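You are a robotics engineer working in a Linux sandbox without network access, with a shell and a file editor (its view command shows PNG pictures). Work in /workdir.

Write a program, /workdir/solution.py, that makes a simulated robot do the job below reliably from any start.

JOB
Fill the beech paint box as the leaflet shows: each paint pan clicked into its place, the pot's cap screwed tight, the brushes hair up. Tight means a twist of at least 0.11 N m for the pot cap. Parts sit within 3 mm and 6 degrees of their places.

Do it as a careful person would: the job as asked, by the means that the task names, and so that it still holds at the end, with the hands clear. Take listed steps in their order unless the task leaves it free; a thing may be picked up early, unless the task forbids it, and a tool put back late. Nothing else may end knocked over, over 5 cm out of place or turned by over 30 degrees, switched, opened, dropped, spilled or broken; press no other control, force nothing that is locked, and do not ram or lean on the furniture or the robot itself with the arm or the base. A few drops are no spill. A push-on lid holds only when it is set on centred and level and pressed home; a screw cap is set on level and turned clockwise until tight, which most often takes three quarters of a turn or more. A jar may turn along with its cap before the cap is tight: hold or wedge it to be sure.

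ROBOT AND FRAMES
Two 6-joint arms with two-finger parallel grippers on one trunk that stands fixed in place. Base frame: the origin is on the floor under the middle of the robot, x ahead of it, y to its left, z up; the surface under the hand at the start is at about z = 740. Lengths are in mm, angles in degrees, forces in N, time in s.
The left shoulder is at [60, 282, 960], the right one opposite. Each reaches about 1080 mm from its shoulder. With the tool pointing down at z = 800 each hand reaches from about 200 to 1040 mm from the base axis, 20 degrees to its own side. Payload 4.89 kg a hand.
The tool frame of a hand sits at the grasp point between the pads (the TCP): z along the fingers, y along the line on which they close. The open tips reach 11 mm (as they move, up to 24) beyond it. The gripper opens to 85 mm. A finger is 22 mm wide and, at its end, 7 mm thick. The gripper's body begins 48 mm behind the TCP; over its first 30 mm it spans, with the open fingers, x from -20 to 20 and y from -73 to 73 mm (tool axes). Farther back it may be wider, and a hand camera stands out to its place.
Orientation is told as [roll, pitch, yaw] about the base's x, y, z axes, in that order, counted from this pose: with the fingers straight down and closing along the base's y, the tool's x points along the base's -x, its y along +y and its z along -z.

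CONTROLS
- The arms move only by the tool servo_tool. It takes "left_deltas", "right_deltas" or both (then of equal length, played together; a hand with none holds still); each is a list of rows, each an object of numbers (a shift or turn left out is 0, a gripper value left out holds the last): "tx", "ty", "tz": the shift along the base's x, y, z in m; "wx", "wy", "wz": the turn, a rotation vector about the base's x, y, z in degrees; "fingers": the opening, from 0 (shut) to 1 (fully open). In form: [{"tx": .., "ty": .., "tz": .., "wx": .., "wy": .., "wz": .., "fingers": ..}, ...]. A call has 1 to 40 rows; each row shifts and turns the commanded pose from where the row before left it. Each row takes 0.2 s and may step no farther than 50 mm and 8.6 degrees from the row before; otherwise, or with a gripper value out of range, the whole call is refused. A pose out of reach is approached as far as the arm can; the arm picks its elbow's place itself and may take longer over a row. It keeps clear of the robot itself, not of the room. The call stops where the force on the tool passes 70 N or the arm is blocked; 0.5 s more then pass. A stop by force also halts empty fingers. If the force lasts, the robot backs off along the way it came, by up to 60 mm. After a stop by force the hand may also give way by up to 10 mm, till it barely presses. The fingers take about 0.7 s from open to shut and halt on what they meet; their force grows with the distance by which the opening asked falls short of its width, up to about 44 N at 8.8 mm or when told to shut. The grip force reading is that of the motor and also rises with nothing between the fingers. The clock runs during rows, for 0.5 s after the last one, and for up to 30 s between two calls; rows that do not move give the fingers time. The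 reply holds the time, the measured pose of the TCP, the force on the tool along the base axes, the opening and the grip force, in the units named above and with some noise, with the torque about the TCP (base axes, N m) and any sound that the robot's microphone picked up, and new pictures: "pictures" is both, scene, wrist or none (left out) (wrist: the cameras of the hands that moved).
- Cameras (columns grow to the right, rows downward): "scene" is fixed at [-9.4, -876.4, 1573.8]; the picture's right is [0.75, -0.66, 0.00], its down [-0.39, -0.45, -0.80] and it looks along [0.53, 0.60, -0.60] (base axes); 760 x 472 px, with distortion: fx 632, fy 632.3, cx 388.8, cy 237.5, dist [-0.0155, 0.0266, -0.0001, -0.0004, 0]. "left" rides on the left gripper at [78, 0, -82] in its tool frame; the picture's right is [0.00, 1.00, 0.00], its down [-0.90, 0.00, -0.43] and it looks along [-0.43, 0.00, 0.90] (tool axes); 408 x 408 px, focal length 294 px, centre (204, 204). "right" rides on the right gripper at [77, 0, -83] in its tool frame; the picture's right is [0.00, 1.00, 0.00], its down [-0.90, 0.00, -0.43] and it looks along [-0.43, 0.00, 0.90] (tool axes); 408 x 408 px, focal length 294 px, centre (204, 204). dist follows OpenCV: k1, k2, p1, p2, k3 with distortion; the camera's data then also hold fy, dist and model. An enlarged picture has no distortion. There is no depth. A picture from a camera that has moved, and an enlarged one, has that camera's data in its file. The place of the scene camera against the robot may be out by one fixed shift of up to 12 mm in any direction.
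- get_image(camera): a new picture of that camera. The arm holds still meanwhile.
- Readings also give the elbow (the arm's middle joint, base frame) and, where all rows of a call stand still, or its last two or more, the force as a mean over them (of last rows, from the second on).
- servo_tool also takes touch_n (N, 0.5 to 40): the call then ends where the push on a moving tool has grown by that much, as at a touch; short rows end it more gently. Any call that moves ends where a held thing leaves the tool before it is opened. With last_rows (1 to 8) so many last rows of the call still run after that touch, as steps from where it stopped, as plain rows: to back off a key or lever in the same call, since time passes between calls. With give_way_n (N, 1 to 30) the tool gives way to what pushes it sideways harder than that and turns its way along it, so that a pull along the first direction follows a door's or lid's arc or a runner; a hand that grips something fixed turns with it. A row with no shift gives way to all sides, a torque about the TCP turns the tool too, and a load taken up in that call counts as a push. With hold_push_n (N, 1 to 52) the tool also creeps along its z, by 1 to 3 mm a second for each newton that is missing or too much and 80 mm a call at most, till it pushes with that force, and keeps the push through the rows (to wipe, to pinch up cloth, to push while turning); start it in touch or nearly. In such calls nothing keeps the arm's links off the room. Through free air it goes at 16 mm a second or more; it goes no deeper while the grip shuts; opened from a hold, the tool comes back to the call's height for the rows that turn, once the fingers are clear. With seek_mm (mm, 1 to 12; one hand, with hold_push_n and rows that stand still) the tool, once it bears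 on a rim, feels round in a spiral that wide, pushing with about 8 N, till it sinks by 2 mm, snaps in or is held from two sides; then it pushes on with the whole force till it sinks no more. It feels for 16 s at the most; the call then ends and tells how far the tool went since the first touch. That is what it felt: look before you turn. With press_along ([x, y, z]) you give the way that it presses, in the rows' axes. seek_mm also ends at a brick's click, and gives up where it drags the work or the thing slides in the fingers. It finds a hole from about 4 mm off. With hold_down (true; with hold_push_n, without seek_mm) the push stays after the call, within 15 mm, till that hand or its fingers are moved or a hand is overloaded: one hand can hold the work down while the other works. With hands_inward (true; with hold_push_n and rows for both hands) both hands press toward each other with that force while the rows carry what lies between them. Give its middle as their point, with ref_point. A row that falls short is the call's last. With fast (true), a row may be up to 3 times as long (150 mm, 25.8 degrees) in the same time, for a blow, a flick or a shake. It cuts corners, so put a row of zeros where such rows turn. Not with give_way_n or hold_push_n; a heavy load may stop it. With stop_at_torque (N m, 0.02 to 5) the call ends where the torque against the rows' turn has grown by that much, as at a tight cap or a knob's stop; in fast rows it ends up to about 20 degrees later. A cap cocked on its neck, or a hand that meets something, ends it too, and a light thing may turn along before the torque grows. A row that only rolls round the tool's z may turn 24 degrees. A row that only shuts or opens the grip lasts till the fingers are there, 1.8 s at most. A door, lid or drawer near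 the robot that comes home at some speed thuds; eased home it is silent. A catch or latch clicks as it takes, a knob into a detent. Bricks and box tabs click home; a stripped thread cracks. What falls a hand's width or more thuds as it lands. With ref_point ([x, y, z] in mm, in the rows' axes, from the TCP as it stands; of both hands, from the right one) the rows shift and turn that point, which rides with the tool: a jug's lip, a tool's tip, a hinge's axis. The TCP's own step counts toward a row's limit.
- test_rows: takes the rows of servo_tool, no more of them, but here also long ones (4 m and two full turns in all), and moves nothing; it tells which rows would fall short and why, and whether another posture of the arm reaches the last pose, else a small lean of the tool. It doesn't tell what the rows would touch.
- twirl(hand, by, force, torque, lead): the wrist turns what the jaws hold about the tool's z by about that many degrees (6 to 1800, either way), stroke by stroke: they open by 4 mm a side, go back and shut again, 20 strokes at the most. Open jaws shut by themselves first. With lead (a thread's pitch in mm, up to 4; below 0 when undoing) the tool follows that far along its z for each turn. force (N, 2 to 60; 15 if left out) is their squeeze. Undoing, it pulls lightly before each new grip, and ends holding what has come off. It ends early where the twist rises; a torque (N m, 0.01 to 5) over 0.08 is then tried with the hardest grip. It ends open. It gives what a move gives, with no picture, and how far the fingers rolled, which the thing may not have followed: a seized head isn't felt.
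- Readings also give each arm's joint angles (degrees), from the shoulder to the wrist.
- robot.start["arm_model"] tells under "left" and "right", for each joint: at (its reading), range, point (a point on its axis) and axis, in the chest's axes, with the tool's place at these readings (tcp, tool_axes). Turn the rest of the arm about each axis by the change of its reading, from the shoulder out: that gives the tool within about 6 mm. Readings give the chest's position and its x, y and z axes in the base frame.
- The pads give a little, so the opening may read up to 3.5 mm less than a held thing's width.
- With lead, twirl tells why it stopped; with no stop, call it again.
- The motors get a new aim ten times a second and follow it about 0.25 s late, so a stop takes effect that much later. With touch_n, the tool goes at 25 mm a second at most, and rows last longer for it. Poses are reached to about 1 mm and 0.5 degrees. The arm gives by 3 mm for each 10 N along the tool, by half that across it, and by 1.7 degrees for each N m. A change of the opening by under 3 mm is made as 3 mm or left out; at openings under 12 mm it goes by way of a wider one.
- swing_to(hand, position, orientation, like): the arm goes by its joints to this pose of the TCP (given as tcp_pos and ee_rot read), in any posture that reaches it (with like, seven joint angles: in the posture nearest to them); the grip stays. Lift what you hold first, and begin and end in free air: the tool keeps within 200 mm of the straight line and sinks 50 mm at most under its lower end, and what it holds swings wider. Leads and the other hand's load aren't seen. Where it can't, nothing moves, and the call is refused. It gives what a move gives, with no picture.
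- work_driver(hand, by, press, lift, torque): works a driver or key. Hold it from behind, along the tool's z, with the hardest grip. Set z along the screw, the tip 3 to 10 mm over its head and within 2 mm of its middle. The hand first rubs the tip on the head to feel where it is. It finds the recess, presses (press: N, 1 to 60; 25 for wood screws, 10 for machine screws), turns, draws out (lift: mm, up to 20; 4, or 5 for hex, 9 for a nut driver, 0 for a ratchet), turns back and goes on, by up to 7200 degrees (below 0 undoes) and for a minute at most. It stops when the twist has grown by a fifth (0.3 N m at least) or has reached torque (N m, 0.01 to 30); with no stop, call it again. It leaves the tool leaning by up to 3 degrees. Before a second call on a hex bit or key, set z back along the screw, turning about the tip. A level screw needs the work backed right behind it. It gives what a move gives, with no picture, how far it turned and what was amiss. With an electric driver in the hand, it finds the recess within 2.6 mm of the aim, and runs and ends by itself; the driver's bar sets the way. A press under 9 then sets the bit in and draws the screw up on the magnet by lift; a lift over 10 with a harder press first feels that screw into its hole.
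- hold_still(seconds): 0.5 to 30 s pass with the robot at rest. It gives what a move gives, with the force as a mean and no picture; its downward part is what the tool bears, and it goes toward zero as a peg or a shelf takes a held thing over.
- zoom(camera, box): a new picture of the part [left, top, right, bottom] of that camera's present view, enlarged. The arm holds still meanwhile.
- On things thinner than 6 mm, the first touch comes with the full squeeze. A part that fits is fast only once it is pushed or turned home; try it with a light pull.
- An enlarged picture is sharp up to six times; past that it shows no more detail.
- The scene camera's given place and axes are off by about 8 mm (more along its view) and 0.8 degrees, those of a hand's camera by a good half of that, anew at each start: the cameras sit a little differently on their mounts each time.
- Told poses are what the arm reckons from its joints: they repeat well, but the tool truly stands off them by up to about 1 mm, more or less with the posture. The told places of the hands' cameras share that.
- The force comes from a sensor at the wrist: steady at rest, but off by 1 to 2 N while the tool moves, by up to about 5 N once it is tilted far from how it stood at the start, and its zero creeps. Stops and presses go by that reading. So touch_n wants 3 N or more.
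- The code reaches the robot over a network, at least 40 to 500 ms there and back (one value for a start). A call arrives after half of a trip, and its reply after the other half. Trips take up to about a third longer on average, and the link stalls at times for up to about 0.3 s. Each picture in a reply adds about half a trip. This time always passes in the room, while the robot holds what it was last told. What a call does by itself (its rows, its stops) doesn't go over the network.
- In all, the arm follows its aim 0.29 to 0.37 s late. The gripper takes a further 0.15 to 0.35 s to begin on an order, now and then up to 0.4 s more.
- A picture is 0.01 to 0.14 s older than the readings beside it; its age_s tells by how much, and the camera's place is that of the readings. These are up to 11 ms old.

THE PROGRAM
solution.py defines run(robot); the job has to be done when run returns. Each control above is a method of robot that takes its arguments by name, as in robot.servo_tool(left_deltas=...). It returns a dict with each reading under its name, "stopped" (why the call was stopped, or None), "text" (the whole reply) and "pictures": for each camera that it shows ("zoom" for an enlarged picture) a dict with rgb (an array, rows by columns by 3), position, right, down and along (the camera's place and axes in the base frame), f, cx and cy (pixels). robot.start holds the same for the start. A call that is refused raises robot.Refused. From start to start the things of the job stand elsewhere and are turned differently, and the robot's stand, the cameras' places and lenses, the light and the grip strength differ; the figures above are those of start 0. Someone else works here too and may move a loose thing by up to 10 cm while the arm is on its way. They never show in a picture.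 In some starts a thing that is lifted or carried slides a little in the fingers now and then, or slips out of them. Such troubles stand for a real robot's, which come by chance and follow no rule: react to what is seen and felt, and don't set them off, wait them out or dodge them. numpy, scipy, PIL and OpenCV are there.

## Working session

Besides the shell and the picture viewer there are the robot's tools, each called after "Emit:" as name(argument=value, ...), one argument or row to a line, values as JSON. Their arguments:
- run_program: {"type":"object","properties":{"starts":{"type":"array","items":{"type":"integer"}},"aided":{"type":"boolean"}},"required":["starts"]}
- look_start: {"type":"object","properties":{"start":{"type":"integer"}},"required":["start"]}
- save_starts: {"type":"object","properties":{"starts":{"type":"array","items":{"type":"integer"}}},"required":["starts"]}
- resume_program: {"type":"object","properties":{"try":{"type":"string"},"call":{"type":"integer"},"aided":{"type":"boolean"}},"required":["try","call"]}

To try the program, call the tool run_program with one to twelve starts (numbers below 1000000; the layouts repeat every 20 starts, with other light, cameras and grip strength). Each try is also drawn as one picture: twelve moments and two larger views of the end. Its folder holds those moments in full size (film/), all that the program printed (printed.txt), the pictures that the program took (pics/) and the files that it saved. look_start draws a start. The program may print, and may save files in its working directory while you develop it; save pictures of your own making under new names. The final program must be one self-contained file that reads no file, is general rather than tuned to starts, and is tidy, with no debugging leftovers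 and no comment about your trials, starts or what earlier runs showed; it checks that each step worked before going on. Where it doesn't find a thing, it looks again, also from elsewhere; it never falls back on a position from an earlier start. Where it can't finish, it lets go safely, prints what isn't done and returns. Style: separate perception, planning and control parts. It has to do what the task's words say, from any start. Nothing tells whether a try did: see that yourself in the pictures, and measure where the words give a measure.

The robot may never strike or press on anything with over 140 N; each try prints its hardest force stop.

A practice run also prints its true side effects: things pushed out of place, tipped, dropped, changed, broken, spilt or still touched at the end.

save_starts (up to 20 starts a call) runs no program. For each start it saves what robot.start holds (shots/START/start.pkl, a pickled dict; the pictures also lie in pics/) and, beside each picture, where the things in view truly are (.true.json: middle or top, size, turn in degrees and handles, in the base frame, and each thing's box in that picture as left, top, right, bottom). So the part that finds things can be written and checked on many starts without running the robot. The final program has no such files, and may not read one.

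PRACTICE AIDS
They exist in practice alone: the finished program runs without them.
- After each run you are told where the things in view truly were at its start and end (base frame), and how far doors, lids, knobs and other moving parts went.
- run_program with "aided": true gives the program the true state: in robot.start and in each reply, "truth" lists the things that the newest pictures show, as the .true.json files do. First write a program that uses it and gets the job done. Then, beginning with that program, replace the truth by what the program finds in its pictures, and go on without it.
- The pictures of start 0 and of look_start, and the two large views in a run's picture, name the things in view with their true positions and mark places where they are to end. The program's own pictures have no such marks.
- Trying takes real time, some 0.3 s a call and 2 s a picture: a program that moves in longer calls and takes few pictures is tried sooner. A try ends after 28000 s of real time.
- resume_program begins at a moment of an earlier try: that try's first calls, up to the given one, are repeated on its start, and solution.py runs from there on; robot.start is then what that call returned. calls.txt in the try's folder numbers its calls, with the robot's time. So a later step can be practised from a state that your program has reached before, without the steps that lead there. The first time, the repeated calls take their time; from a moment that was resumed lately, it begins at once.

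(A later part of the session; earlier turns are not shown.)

View /workdir/viz/e1.png

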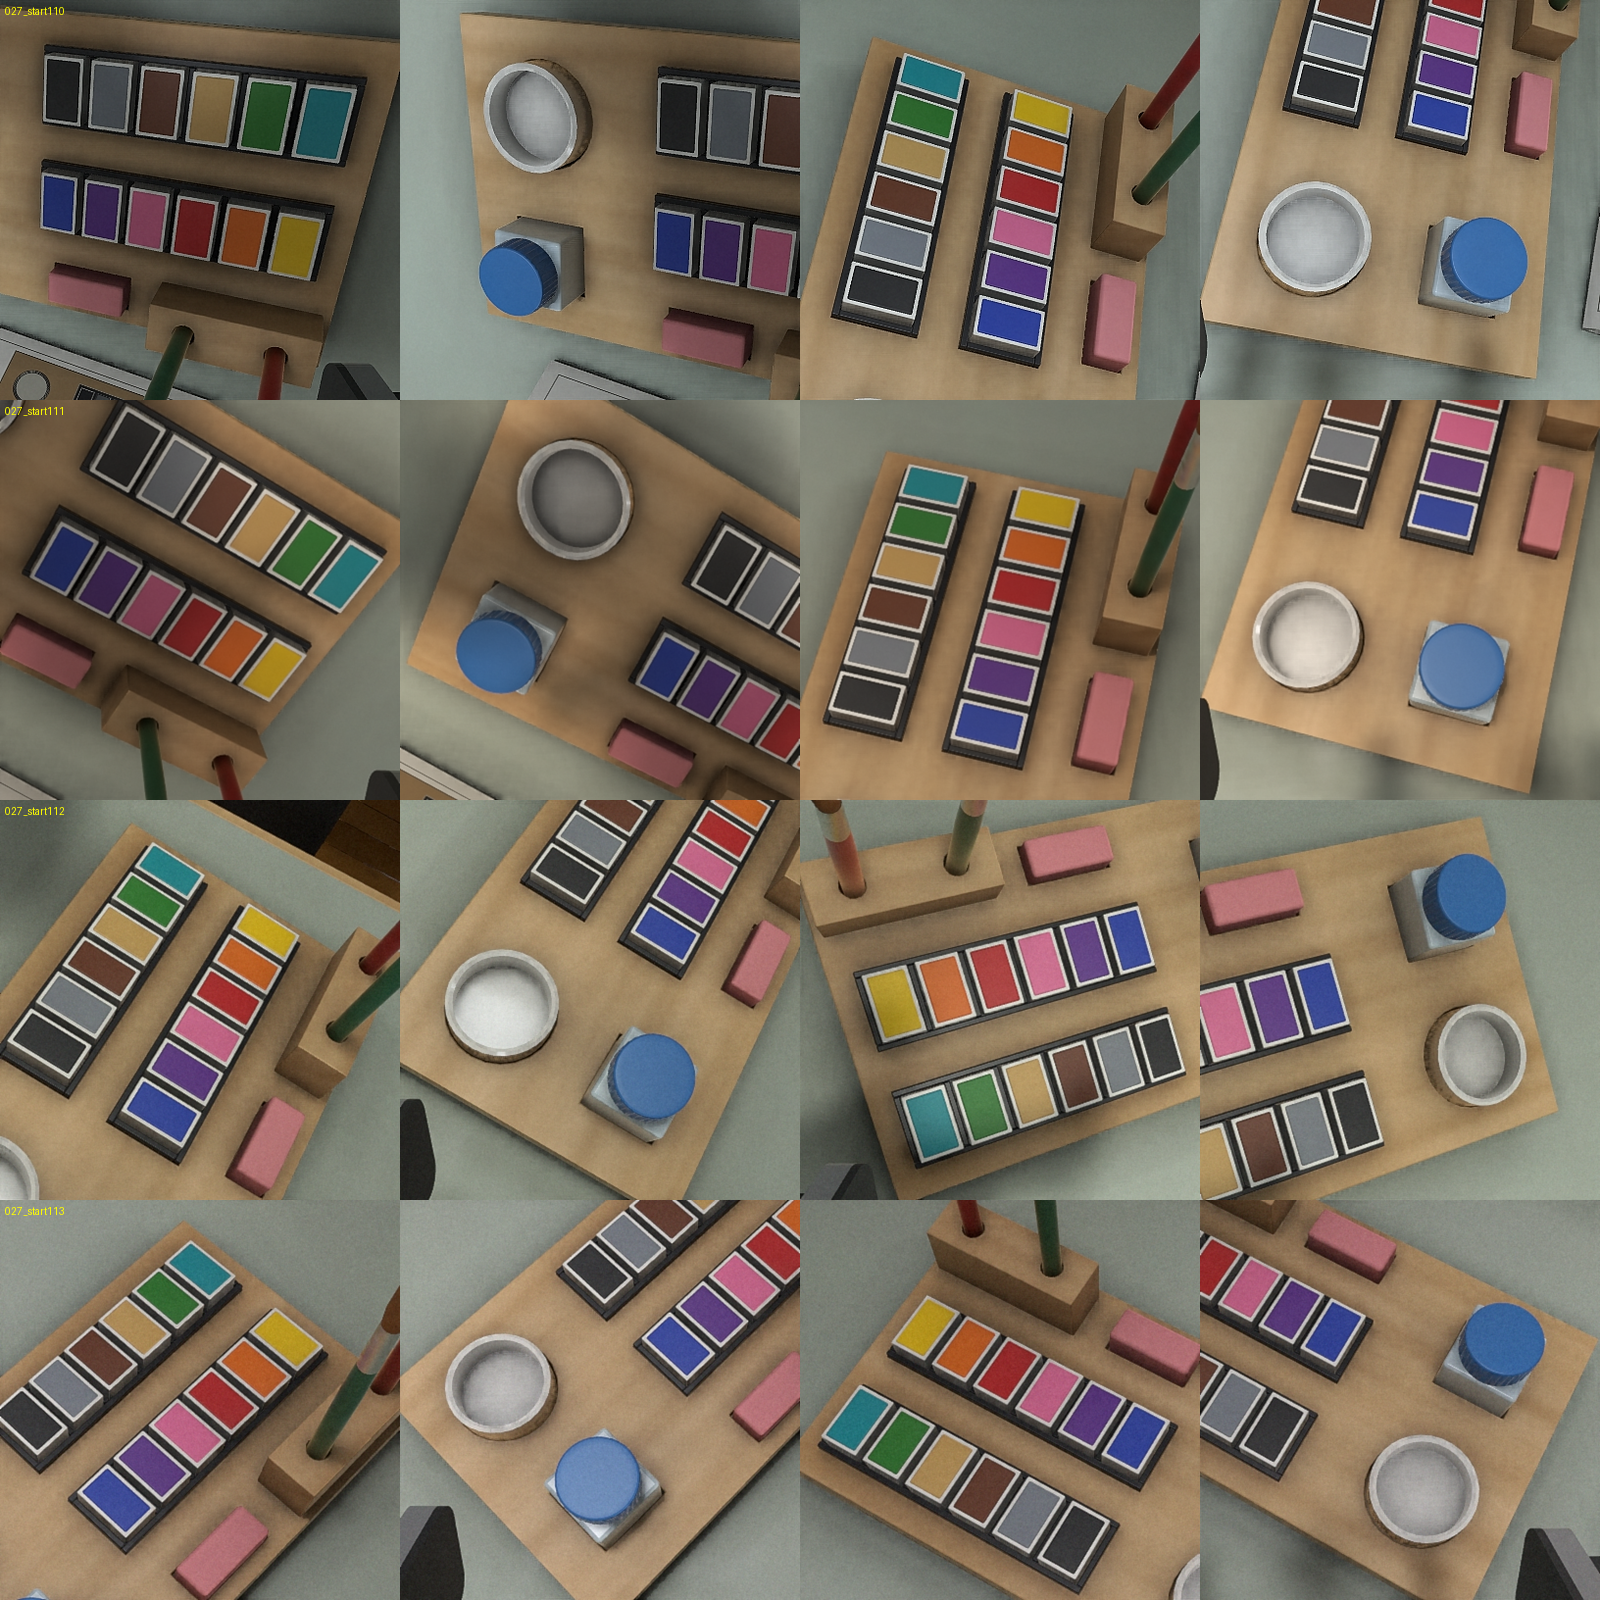

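View /workdir/viz/e3.png

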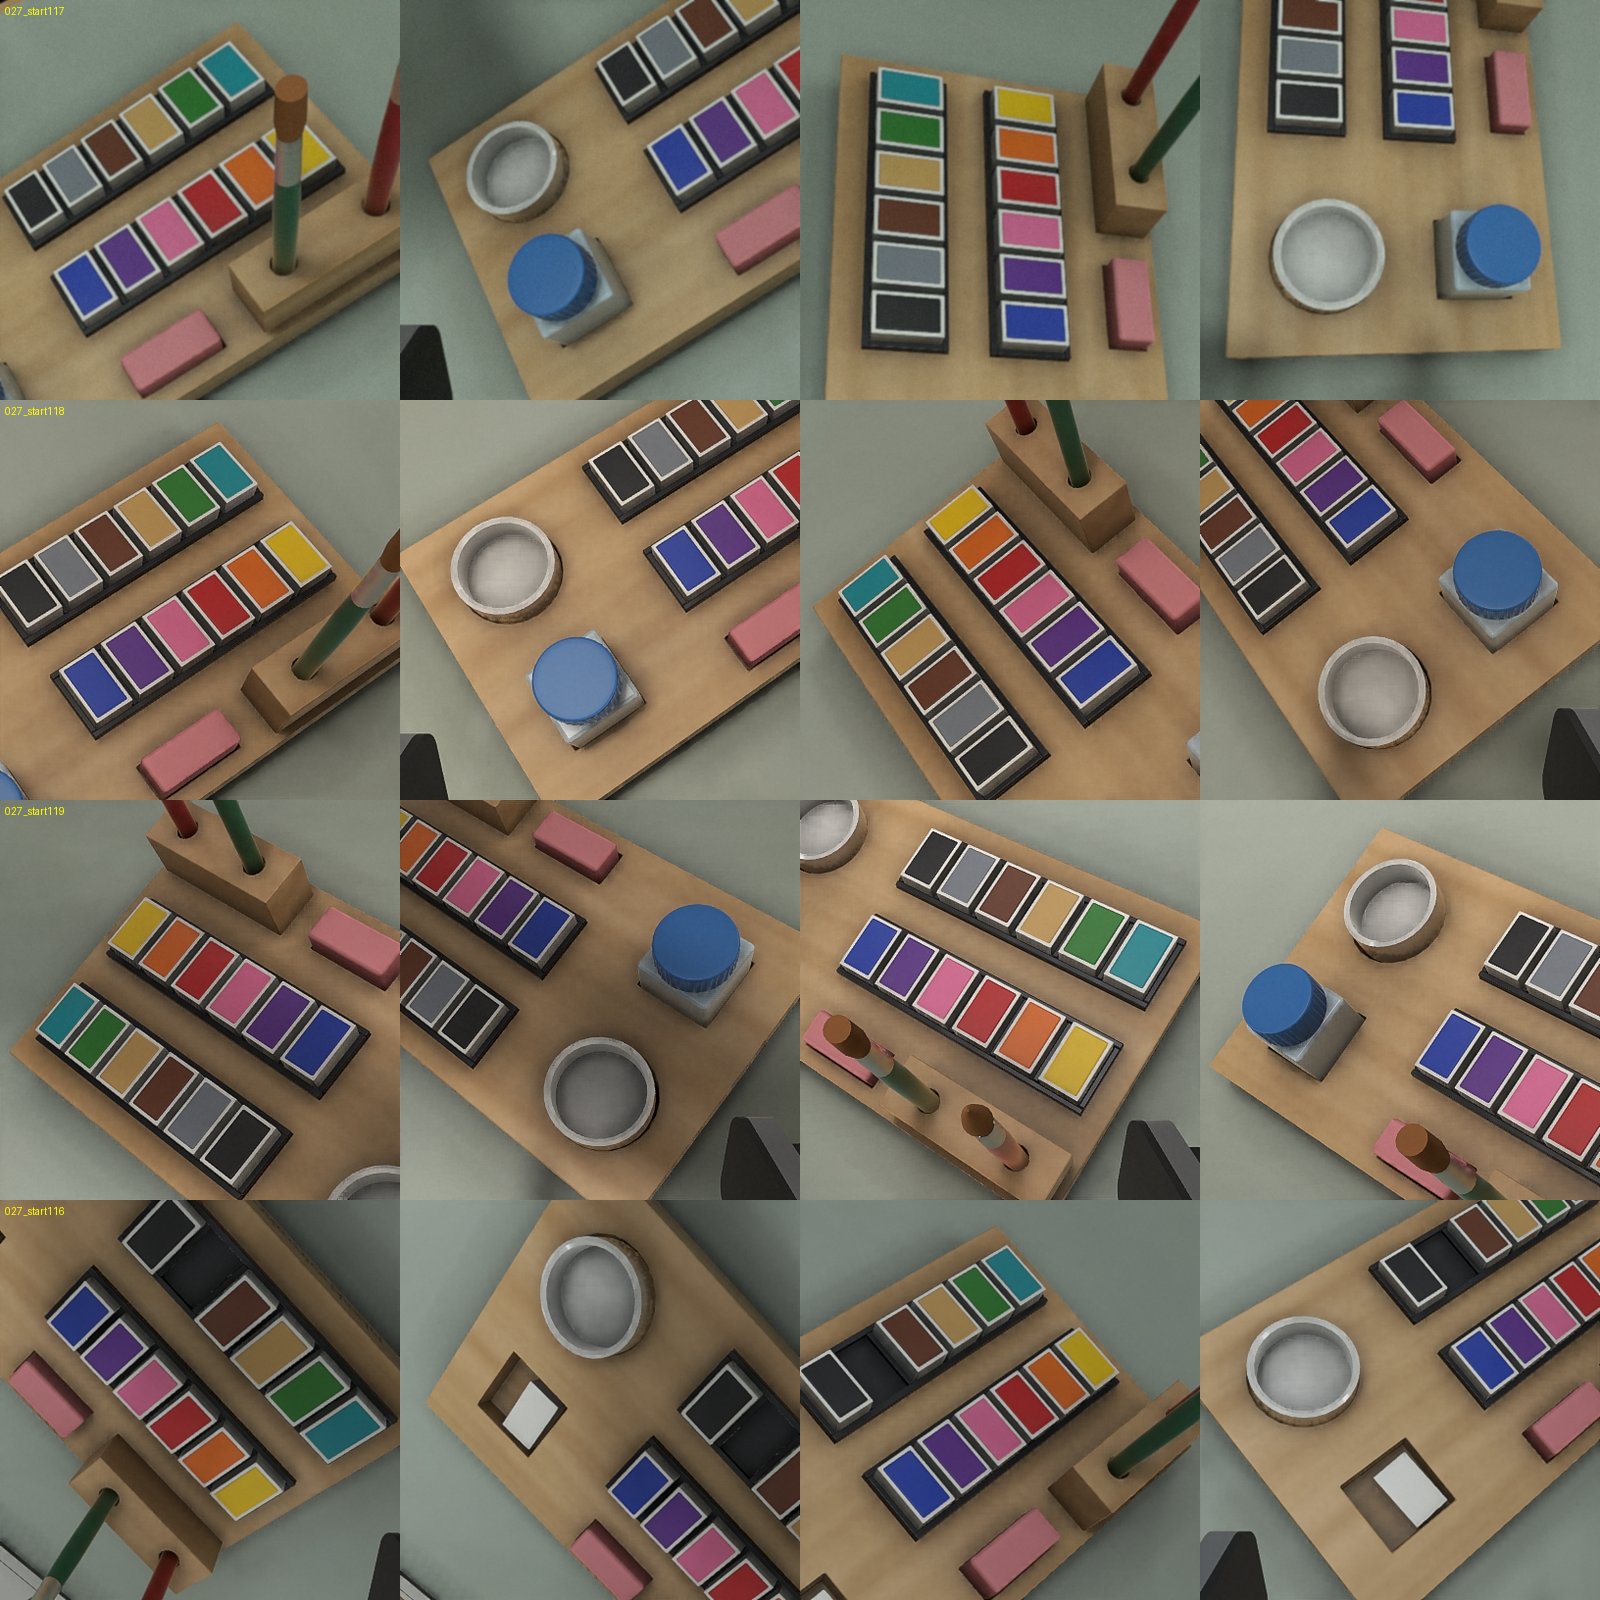

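```bash
cd /workdir; cp solution.py dev/solution_v026.py; rm -rf dev_bak_024; cp -r dev dev_bak_027; cat dev/exp7.py; echo ----; cat dev/exp6.py | head -40; grep -n "BOX\b" dev/p*.py | cut -c1-150; du -sh runs; df -h /workdir | tail -1
```

```text
_put=Handler.put_home; DROPPED=set(); RNG=[]
def _put2(self,arm,goal,trusting):
    thing,w=arm.thing,self.world
    if not RNG: RNG.append(np.random.default_rng(int(w.box[0,3]*100)))
    rng=RNG[0]
    if thing.name not in DROPPED:
        DROPPED.add(thing.name)
        if thing.shape is not PAN or rng.uniform()<.5:
            a,b=arm.pose,goal@inverse(arm.held); u=rng.uniform(.35,1.); big=rng.uniform()<.6 and not thing.shape.slender
            for k in range(40):
                tilt=rng.uniform(65,105) if big and k<25 else rng.uniform(0,45)
                p=a.copy(); p[:3,3]+=(b-a)[:3,3]*u; p[2,3]=w.table+(100 if tilt<45 else 115+k*1.5)
                p[:3,:3]=rot(Z*rng.uniform(-60,60))@p[:3,:3]@rot(Y*tilt*rng.choice([-1,1]))
                other=self.mover.other(arm)
                if reachable(w,arm,p,60,w.obstacles(thing)) and plan_path(w,arm.kinematics,arm.pose,arm.joints,p,arm.gap,w.obstacles(thing)+arm.neighbour,arm.load):
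                    self.mover.send(arm,p); arm.thing=None; arm.fingers(min(85,arm.gap+30)); arm.send([{}]*3)
                    thing.pose=thing.shape.lowered(thing.pose,arm.table); log('DROP',thing.name,round(tilt),p[:3,3])
                    raise lose(thing,'it was let fall for practice')
    _put(self,arm,goal,trusting)
Handler.put_home=_put2
----

def MAIN(robot):
    import re
    World(things_in_order())
    for side in ('right','left'):
      arm=Arm(robot,side); k=arm.kinematics
      for j4 in ((arm.joints[3],160) if side=='right' else (arm.joints[3],)):
        out=[]
        for j6 in range(-165,170,15):
            j0=arm.joints.copy(); j1=j0.copy(); j1[5]=j6; j1[3]=j4
            js=list(np.linspace(j0,j1,9)[1:]); 
            for j5 in np.arange(110,170,2): j=j1.copy(); j[4]=j5; js.append(j)
            poses=[k.forward(j)[0] for j in js]; rows=[]
            for a,b in zip([k.forward(j0)[0],*poses],poses):
                rows.append(dict(zip(("tx","ty","tz","wx","wy","wz"),map(float,np.r_[(b[:3,3]-a[:3,3])/1000,rotvec(b@inverse(a))]))))
            t=robot.test_rows(**{side+'_deltas':rows})['text']
            m=re.search(r'row (\d+)',t)
            if j6==-105: print(t[:500])
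            out.append((j6,int(js[int(m.group(1))-1][4]) if m else None,'B' if 'body' in t else ''))
        print(side,j4,' '.join(f'{a}:{b}{c}' for a,b,c in out))
dev/p1_shapes.py:25:BOX = Shape("paint box", [
dev/p1_shapes.py:196:        bodies = [(BOX, self.box, 0.0), (LEAFLET, self.leaflet, 8.0)]
dev/p1_shapes.py:213:        return self.parts(thing, *self.lost_things()) + [(BOX, self.box, -0.5)]
dev/p3_scene.py:143:    pose = search(picture, BOX, poses, 30, 2.5)[1]
dev/p3_scene.py:144:    return fit([picture], BOX, pose, (5, 4, 3, 2), (15, 15, 8, 1, 1, 4), world.parts()).pose
dev/p4_planning.py:328:        return visible_edges(view, BOX, self.world.box, bodies)[3].sum()
dev/p4_planning.py:441:        bodies, middle = self.others + [(BOX, world.box, world.box_doubt)], shape.middle(source)
dev/p4_planning.py:509:    chosen = spread_out(arm, viewpoints(world, arm, BOX.middle(world.box), 310), count, difference)
dev/p5_control.py:261:        result = fit(pictures, BOX, pose, (1.5, 0.8, 0.5), (15, 15, 5, 1, 1, 4), world.parts())
dev/p5_control.py:319:        seen = fit([arm.look()], BOX, world.box, (3, 2, 1), (3, 3, 3, 0.5, 0.5, 1), world.parts())
dev/p6_job.py:61:            result = fit(pictures, BOX, pose, (2, 1, 0.5), (10, 10, 0.8, 0.15, 0.15, 4),
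dev/p6_job.py:68:            pose = search(pictures[0], BOX, poses, 12, 1.5, world.parts())[1]
16G	runs
/dev/vda        252G   18G   64G  22% /
```

```bash
cd /workdir; md5sum solution.py dev/solution_v026.py; wc -l solution.py dev/p*.py; ls dev | head -150; ls
```

```text
4e7ce96c485d5be1b4ec99e6545d63ec  solution.py
4e7ce96c485d5be1b4ec99e6545d63ec  dev/solution_v026.py
  2466 solution.py
   254 dev/p0_geometry.py
   228 dev/p1_shapes.py
   324 dev/p2_perception.py
   341 dev/p3_scene.py
   545 dev/p4_planning.py
   409 dev/p5_control.py
   403 dev/p6_job.py
  4970 total
_res.py
base.py
boxfit.pkl
build.sh
clean.py
cols.pkl
debug.py
e.py
ed.py
exp1.py
exp2.py
exp3.py
exp4.py
exp5.py
exp6.py
exp7.py
eye0.pkl
fitbox.py
kin.py
lib.py
mont.py
old1
ortho.py
p0_geometry.py
p1_shapes.py
p2_perception.py
p3_scene.py
p4_planning.py
p5_control.py
p6_job.py
resume.py
show.py
solution_v026.py
t1.py
t10.py
t11.py
t12.py
t13.py
t14.py
t15.py
t16.py
t17.py
t18.py
t19.py
t2.py
t20.py
t21.py
t22.py
t23.py
t24.py
t25.py
t26.py
t27.py
t28.py
t29.py
t3.py
t30.py
t31.py
t32.py
t33.py
t4.py
t40.py
t41.py
t42.py
t5.py
t50.py
t51.py
t52.py
t53.py
t54.py
t55.py
t56.py
t57.py
t6.py
t60.py
t61.py
t62.py
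t63.py
t64.py
t65.py
t66.py
t67.py
t68.py
t7.py
t70.py
t71.py
t72.py
t73.py
t74.py
t75.py
t76.py
t8.py
t9.py
__pycache__
dev
dev_bak_014
dev_bak_027
pics
runs
shots
solution.py
start0
viz
```

```bash
cd /workdir; cat dev/p0*.py; cat dev/p1*.py
```

```text
"""Fill the beech paint box as its leaflet shows.

The file has four parts: geometry (frames, solids, the known shapes of the things),
perception (pictures to poses), planning (poses to safe arm motions) and control
(the robot calls, and the job itself).  Lengths are in mm and angles in degrees.
"""
from copy import copy
from dataclasses import dataclass, field, replace
from functools import cached_property, lru_cache, partial
from itertools import chain, combinations, product
from operator import attrgetter, itemgetter

import cv2
import numpy as np
from numpy.lib.stride_tricks import sliding_window_view
from scipy.optimize import least_squares, linear_sum_assignment
from scipy.spatial import ConvexHull
from scipy.spatial.transform import Rotation, Slerp

# ======================================================================================
# Geometry
# ======================================================================================

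X, Y, Z = np.eye(3)
FINGERS_DOWN = np.diag([-1.0, 1.0, -1.0])
first = itemgetter(0)


def rot(vector):
    """The rotation matrix of a rotation vector in degrees."""
    return cv2.Rodrigues(np.radians(np.asarray(vector, float)))[0]


def rotvec(matrix):
    """The rotation vector, in degrees, of a rotation matrix or a pose."""
    return Rotation.from_matrix(matrix[:3, :3]).as_rotvec(degrees=True)


def frame(position=(0, 0, 0), rotation=np.eye(3)):
    pose = np.eye(4)
    pose[:3, :3], pose[:3, 3] = rotation, position
    return pose


def level(position, yaw=0.0):
    return frame(position, rot(Z * yaw))


def turned(vector):
    return frame(rotation=rot(vector))


def shifted(pose, by):
    """The pose moved along the base's axes."""
    return frame(by) @ pose


def swivelled(pose, pivot, turn):
    """The pose turned about a point, by a rotation vector along the base's axes."""
    return frame(pivot, rot(turn)) @ shifted(pose, -pivot)


def inverse(pose):
    return frame(-pose[:3, :3].T @ pose[:3, 3], pose[:3, :3].T)


def apply(pose, points):
    return np.asarray(points, float) @ pose[:3, :3].T + pose[:3, 3]


def norm(vectors):
    return np.linalg.norm(vectors, axis=-1)


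def unit(vectors):
    return vectors / (norm(vectors)[..., None] + 1e-12)


def yaw_of(pose):
    return np.degrees(np.arctan2(pose[1, 0], pose[0, 0]))


def angle_between(a, b):
    return np.degrees(np.arccos(np.clip(unit(a) @ unit(b), -1, 1)))


def apart(a, b):
    """The level distance between two poses."""
    return norm(a[:2, 3] - b[:2, 3])


def alike(a, b, distance, angle):
    """Whether two poses differ by less than that."""
    return norm(a[:3, 3] - b[:3, 3]) < distance and norm(rotvec(a @ inverse(b))) < angle


def turn_between(a, b):
    """The least turn that takes one direction to another."""
    return unit(np.cross(a, b)) * angle_between(a, b)


def tilt_of(pose):
    return angle_between(pose[:3, 2], Z)


def upward(pose):
    """The axis of a pose's own frame that points up most."""
    axis = np.argmax(abs(pose[2, :3]))
    return np.eye(3)[axis] * np.sign(pose[2, axis])


def block(x, y, z):
    """The corners of a block with these spans."""
    return np.array(list(product(x, y, z)), float)


def rectangle(x, y, z):
    return block(x, y, [z])[[0, 2, 3, 1]]


def circle(radius, z, centre=(0, 0), count=40):
    angles = np.linspace(0, 2 * np.pi, count, endpoint=False)
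    return np.c_[radius * np.cos(angles), radius * np.sin(angles), 0 * angles] + [*centre, z]


def lathe(*profile, count=40):
    """The corners of a round solid, from (radius, z) pairs."""
    return np.vstack([circle(radius, z, count=count) for radius, z in profile])


class Solid:
    """A convex solid, with the edges that a camera can see on it.

    Its outline always counts as an edge; its sharp edges count if it has creases.
    Marks are closed lines on its top or bottom, like the rim of a pocket.
    """

    def __init__(self, corners, marks=(), creases=False, rounding=0.0, step=2.0):
        self.corners = np.asarray(corners, float)
        self.marks, self.creases, self.rounding, self.step = marks, creases, rounding, step
        self.planes = np.unique(ConvexHull(self.corners).equations.round(4), axis=0)
        self.centre = (self.corners.min(0) + self.corners.max(0)) / 2
        self.radius = norm(self.corners - self.centre).max()

    def distance(self, points):
        """How far the points lie outside at least; below zero they are inside."""
        if len(points) > 5000:
            return np.concatenate([self.distance(half) for half in np.array_split(points, 2)])
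        return (points @ self.planes[:, :3].T + self.planes[:, 3]).max(-1)

    def hides(self, eye, points, margin):
        """Which points the solid, grown by the margin, hides from the eye."""
        hidden = np.zeros(len(points), bool)
        rays = points - eye
        near = norm(np.cross(unit(rays), self.centre - eye)) < self.radius + 2 * abs(margin)
        rate = rays[near] @ self.planes[:, :3].T + 1e-9
        reach = (margin - self.planes[:, :3] @ eye - self.planes[:, 3]) / rate
        enters = np.where(rate < 0, reach, 0).max(1)
        leaves = np.where(rate > 0, reach, 1).min(1)
        hidden[near] = enters < np.minimum(leaves, 1)
        return hidden

    @cached_property
    def edges(self):
        """Rows of point, direction, the two faces' normals, length and whether it is sharp."""
        corners = self.corners
        if self.rounding:
            ball = unit(block(*[range(-2, 3)] * 3))
            inner = corners - self.rounding * np.sign(corners - self.centre)
            corners = (inner[:, None] + self.rounding * ball).reshape(-1, 3)
        hull, lines = ConvexHull(corners), []
        normals = hull.equations[:, :3]
        for face, neighbours in enumerate(hull.neighbors):
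            for opposite, other in enumerate(neighbours):
                cosine = normals[face] @ normals[other]
                if other > face and cosine < 0.9999:
                    a, b = corners[np.delete(hull.simplices[face], opposite)]
                    lines.append((a, b, normals[face], normals[other],
                                  self.creases and cosine < 0.5))
        for mark in self.marks:
            normal = Z * np.sign(mark[0, 2] - self.centre[2])
            lines += [(a, b, normal, normal, True) for a, b in zip(mark, np.roll(mark, 1, 0))]
        rows = []
        for a, b, face, other, sharp in lines:
            count = int(np.ceil(norm(b - a) / self.step))
            rows += [[*(a + (b - a) * (i + 0.5) / count), *unit(b - a), *face, *other,
                      norm(b - a) / count, sharp] for i in range(count)]
        return np.array(rows)


@dataclass(eq=False)
class Shape:
    """Solids in a frame whose origin lies under the middle of the upright thing."""
    kind: str
    solids: list
    period: float = 360     # it looks the same when turned by this about its z; 0 if round
    face: np.ndarray = None  # points that show its colour
    grasp: np.ndarray = None  # where it is taken, if not by its middle
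    spare: float = 7.0      # how much wider than it the fingers open to let it go

    @cached_property
    def corners(self):
        return np.vstack([solid.corners for solid in self.solids])

    @cached_property
    def centre(self):
        return (self.corners.min(0) + self.corners.max(0)) / 2

    @cached_property
    def size(self):
        return np.ptp(self.corners, axis=0)

    @cached_property
    def radius(self):
        return norm(self.corners - self.centre).max()

    @property
    def slender(self):
        return bool(self.size[2] > 5 * self.size[0])

    def middle(self, pose):
        return apply(pose, self.centre)

    def lowest(self, pose):
        return apply(pose, self.corners)[:, 2].min()

    def lowered(self, pose, height):
        """The pose moved up or down until its lowest point is at this height."""
        return shifted(pose, Z * (height - self.lowest(pose)))

    def bottom(self, up):
        """How far its lowest point lies along this direction of its own frame."""
        return (self.corners @ up).min()

    def resting(self, up, position, yaw):
        """Its pose on a level surface, with this direction of its own frame up."""
        tip_over = np.cross(up, Z) if abs(up[2]) < 0.5 else X
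        pose = level(position, yaw) @ turned(tip_over * angle_between(up, Z))
        return pose @ frame(-self.centre + up * (self.centre @ up - self.bottom(up)))

    def overturned(self, pose):
        """The poses in which its main solid fills about the same space with another side up."""
        centre = self.solids[0].centre
        return [pose @ swivelled(frame(), centre, axis * angle)
                for axis in (X, Y) for angle in (90, 180, 270)]

    def settled(self, pose):
        """The pose with a round thing's x turned up, and made level if it nearly is."""
        if not self.period:
            pose = pose @ turned(Z * np.degrees(np.arctan2(pose[2, 1], pose[2, 0])))
        up = pose[:3, :3] @ upward(pose)
        if np.radians(angle_between(up, Z)) * self.radius < 1.2:
            pose = swivelled(pose, self.middle(pose), turn_between(up, Z))
        return pose


def both(half):
    return -half, half


def patch(x, y, z):
    return block(np.linspace(*x, 7), np.linspace(*y, 7), [z])


def brush_shape(kind, tip):
    handle = Solid(lathe((2.8, 0), (4.2, 3), (4.35, 50), (3.9, 87.5), count=24))
    ferrule = Solid(lathe((3.7, 87.5), (3.35, 110), count=16))
    hair = Solid(lathe((3.35, 110), (4.05, 115.3), *tip, count=12))
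    face = lathe(*[(1.0, z) for z in range(10, 85, 4)], count=3)
    return Shape(kind, [handle, ferrule, hair], 0, face, Z * 52)


def easel(front, half_width):
    foot = block((front, 520), both(half_width), [0])
    return Solid(np.vstack([foot, block((front + 135, 520), both(half_width), [265])]), step=20)


BOARD_TOP = 20.0
BOX = Shape("paint box", [
    Solid(block(both(125), both(76.5), (0, BOARD_TOP)), creases=True, step=3, marks=[
        rectangle((-25.94, 17.74), (48.75, 68.32), BOARD_TOP),
        rectangle((64.23, 101.76), (15.81, 53.24), BOARD_TOP),
        circle(24.88, BOARD_TOP, (83.02, -35.57))]),
    Solid(block((-114.0, 25.25), (-7.83, 28.89), (BOARD_TOP, 24))),
    Solid(block((-114.0, 25.25), (-62.87, -26.23), (BOARD_TOP, 24))),
    Solid(block((-120.93, -42.32), (46.71, 72.34), (BOARD_TOP, 46)), creases=True, marks=[
        circle(5.24, 46, (x, 59.64), 24) for x in (-103.16, -60.16)])])
PAN = Shape("pan", [Solid(block(both(9.4), both(14.95), (0.1, 9.9)), creases=True, step=1.2,
                          marks=[rectangle(both(7.95), both(13.5), 10)])],
            180, patch(both(5), both(10), 10))
ERASER = Shape("eraser", [Solid(block(both(21), both(9), (0, 16)), rounding=2)],
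               180, patch(both(17), both(6), 16), spare=4.0)
DISH = Shape("dish", [Solid(lathe((24, 0), (24, 17), count=60), creases=True, marks=[
    circle(21, 17, count=60)])], 0, circle(22.5, 17))
POT = Shape("pot", [Solid(block(both(18), both(18), (0, 34)), rounding=1.9),
                    Solid(lathe((13.6, 34), (13.6, 44)), creases=True, marks=[circle(10.3, 44)])],
            90, circle(12, 44), Z * 22)
CAP = Shape("cap", [Solid(lathe((17.1, 0), (17.1, 12.8), (16.1, 14)), creases=True, marks=[
    circle(16.7, 13.5), circle(14.1, 0)])], 0, patch(both(9), both(9), 14))
RED_BRUSH = brush_shape("red brush", [(2.6, 124.2), (0.4, 131)])
GREEN_BRUSH = brush_shape("green brush", [(3.7, 128.2)])
LEAFLET = Shape("leaflet", [easel(0, 212), easel(225, 330)])
BRUSH_REST = Shape("brush rest", [Solid(block((x - 5.5, x + 5.5), both(16), (0, 20)))
                                  for x in (25, 80)])
BRUSH_HEIGHT = 16.0
RESTING_UPS = {PAN: (Z, -Z, X, Y), ERASER: (Z, X), DISH: (Z, -Z, X), POT: (Z, -Z, X),
               CAP: (Z, -Z, X), RED_BRUSH: (X,), GREEN_BRUSH: (X,)}
TRUNK = Shape("trunk", [Solid(lathe((130, 0), (130, 1500), count=12))])
OPEN = 85.0


def tip_reach(gap):
    """How far the finger tips reach beyond the TCP."""
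    return np.interp(gap, [0, 8, 17, 30, 38.4, 47.2, 59.2, OPEN],
                     [23.9, 24.2, 24.1, 23.6, 22.6, 21.5, 19.2, 10.8])


@lru_cache(None)
def hand_shape(gap):
    """What a hand's camera sees of it, in the tool frame; the finger tips come first."""
    inner, tip = gap / 2, tip_reach(gap)
    finger = [(11, (inner, inner + 7.5), (tip - 37.5, tip)),
              (7, (inner, inner + 13.5), (tip - 40, tip - 6.5)),
              (14, (inner, inner + 32), (tip - 58, tip - 40)),
              (18, (min(inner, 10), max(inner + 33, 65)), (-92, tip - 50))]
    blocks = [block(both(x), side * np.array(y), z) for x, y, z in finger for side in (1, -1)]
    palm = block(both(20), both(42), (-95, -47))
    return Shape("hand", [Solid(corners) for corners in blocks + [palm]])


WRIST = [block((-54, -30), both(16), (-123, -79)), block((45, 101), both(16), (-123, -79))]


PAN_SHELL = (-0.05, 0.0, 0.1)


@dataclass(eq=False)
class Thing:
    name: str
    shape: Shape
    tint: tuple             # greenness, warmth and brightness against the table
    home: np.ndarray        # its pose in the frame of the box, or of its base
    depth: float            # how far above its home it meets the rim of its seat
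    proud: float = 0.0      # how far above its home it stands until it is clicked or screwed in
    base: "Thing" = None    # the thing that it goes on
    pose: np.ndarray = None
    lost: bool = True       # its pose, if any, is only where it was last
    fast: bool = False      # clicked in or screwed tight
    done: bool = False

    @property
    def entered(self):
        """Under this height above its home it is inside its seat."""
        return (self.proud + self.depth) / 2 + 1


def things_in_order():
    """The leaflet's parts in the order of its steps."""
    paints = {"yellow": (0.47, 1.42, -0.22), "orange": (-0.04, 1.34, -0.38),
              "red": (-0.64, 1.09, -0.62), "pink": (-0.52, 0.33, -0.02),
              "purple": (-0.60, -0.32, -0.47), "blue": (-0.31, -0.99, -0.55),
              "teal": (0.35, -0.97, -0.38), "green": (0.53, 0.0, -0.64),
              "beige": (0.05, 0.63, -0.07), "brown": (-0.16, 0.61, -0.71),
              "grey": (-0.07, -0.11, -0.20), "black": (-0.07, -0.03, -0.95)}
    slots = [(-44.38 + 22.8 * (k - 2.5), y, 21) for y in (10.53, -44.55) for k in range(6)]
    pans = [Thing(name + " pan", PAN, tint, frame(slot), 3, 1.7)
            for (name, tint), slot in zip(paints.items(), slots)]
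    pot = Thing("pot", POT, (-0.04, -0.11, 0.24), frame((83.0, 34.52, 8)), 12)
    return pans + [
        Thing("eraser", ERASER, (-0.29, 0.38, -0.03), frame((-4.1, 58.53, 15)), 5),
        Thing("dish", DISH, (-0.05, 0.01, 0.21), frame((83.02, -35.57, 15)), 5),
        pot,
        Thing("cap", CAP, (-0.04, -0.68, -0.21), frame(35 * Z), 9, 5, pot),
        Thing("red brush", RED_BRUSH, (-0.55, 0.9, -0.65), frame((-103.16, 59.64, 24)), 22),
        Thing("green brush", GREEN_BRUSH, (0.35, -0.35, -0.7), frame((-60.16, 59.64, 24)), 22)]


@dataclass
class World:
    """What is known to stand on the table."""
    things: list
    table: float = 740.0
    box: np.ndarray = None
    box_doubt: float = 0.0      # how far the box may have been moved since it was seen
    leaflet: np.ndarray = None
    brush_rests: dict = field(default_factory=dict)

    def move_box(self, pose):
        for thing in self.things:
            if thing.done:
                thing.pose = pose @ inverse(self.box) @ thing.pose
        self.box, self.box_doubt = pose, 0.0

    def record(self, thing, pose):
        """Notes where a thing lies; a brush that lies high and level has its rest under it."""
        thing.pose, thing.lost = pose, False
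        if thing.shape.slender and abs(pose[2, 2]) < 0.06 \
                and abs(pose[2, 3] - self.table - BRUSH_HEIGHT) < 4:
            self.brush_rests[thing.name] = level(
                (*pose[:2, 3], self.table), np.degrees(np.arctan2(pose[1, 2], pose[0, 2])))

    def home(self, thing, like=None):
        """The thing's place, turned about its z as like the given pose as may be."""
        home = (thing.base.pose if thing.base else self.box) @ thing.home
        if like is None:
            return home
        yaw, period = yaw_of(inverse(home) @ like), thing.shape.period
        return home @ turned(Z * (period * round(yaw / period) if period else yaw))

    def off_home(self, thing, pose):
        """How far aside from its place the thing's middle is, how far above, how far turned."""
        miss = inverse(self.home(thing, pose)) @ pose
        shift = thing.shape.middle(miss) - thing.shape.centre
        return norm(shift[:2]), shift[2], norm(rotvec(miss))

    def on_seat(self, thing, pose):
        """Whether this pose is the thing's place, but for the last press or turn."""
        aside, above, turn = self.off_home(thing, pose)
        return aside < 2.4 and turn < 6 and above < (thing.entered if thing.proud else 3)

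    def at_home(self, thing, pose):
        """Whether this pose is the thing's place, all the way down."""
        stands_proud = thing.proud and self.off_home(thing, pose)[1] > 1.2
        return self.on_seat(thing, pose) and not stands_proud

    def near_home(self, thing):
        return self.off_home(thing, thing.pose)[0] < 30

    def in_hole(self, thing, pose):
        """Whether this is the pose of a brush with its foot in its hole, upright or not."""
        foot = inverse(self.home(thing)) @ pose
        return thing.shape.slender and norm(foot[:3, 3]) < 4 and tilt_of(foot) < 10

    def stances(self, thing):
        """The poses that a thing may have in its place; a brush has room to lean."""
        home, leans = self.home(thing, thing.pose), [0 * Z]
        if thing.shape.slender:
            leans += [*circle(2.8, 0, count=8), *circle(4.6, 0, count=14)]
        return [swivelled(home, apply(home, 10 * Z), lean) for lean in leans]

    def parts(self, *without):
        return [(thing.shape, thing.pose, 1.0) for thing in self.things
                if thing.pose is not None and thing not in without]

    def fixtures(self):
        """The box, the leaflet and the brush rest, which runs on between the two brushes."""
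        rests = list(self.brush_rests.values())
        rests += [shifted(a, (b - a)[:3, 3] / 2) for a, b in combinations(rests, 2)
                  if apart(a, b) < 60]
        bodies = [(BOX, self.box, 0.0), (LEAFLET, self.leaflet, 8.0)]
        return [body for body in bodies if body[1] is not None] \
            + [(BRUSH_REST, pose, 0.5) for pose in rests]

    def lost_things(self):
        return [thing for thing in self.things if thing.lost]

    def known_bodies(self):
        """What explains a patch in a picture."""
        bodies = self.parts(*self.lost_things()) + self.fixtures()
        return [(shape, pose, 5.0) for shape, pose, _ in bodies]

    def obstacles(self, *without):
        return self.parts(*without) + self.fixtures() + [(TRUNK, frame(), 0.0)]

    def screens(self, thing):
        """What may hide the thing from a camera."""
        return self.parts(thing, *self.lost_things()) + [(BOX, self.box, -0.5)]

    def distances(self, points, bodies, limit=30.0):
        """How far each point lies from the table and the bodies, up to the limit."""
        least = np.minimum(points[:, 2] - self.table, limit)
        for shape, pose, margin in bodies:
            near = norm(points - shape.middle(pose)) < shape.radius + margin + least
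            if near.any():
                local = apply(inverse(pose), points[near])
                for solid in shape.solids:
                    least[near] = np.minimum(least[near], solid.distance(local) - margin)
        return least

    def room(self, points, margins, bodies):
        """By how much, up to 30, the points keep more than their margins from everything."""
        return (self.distances(points, bodies, margins + 30) - margins).min()
```

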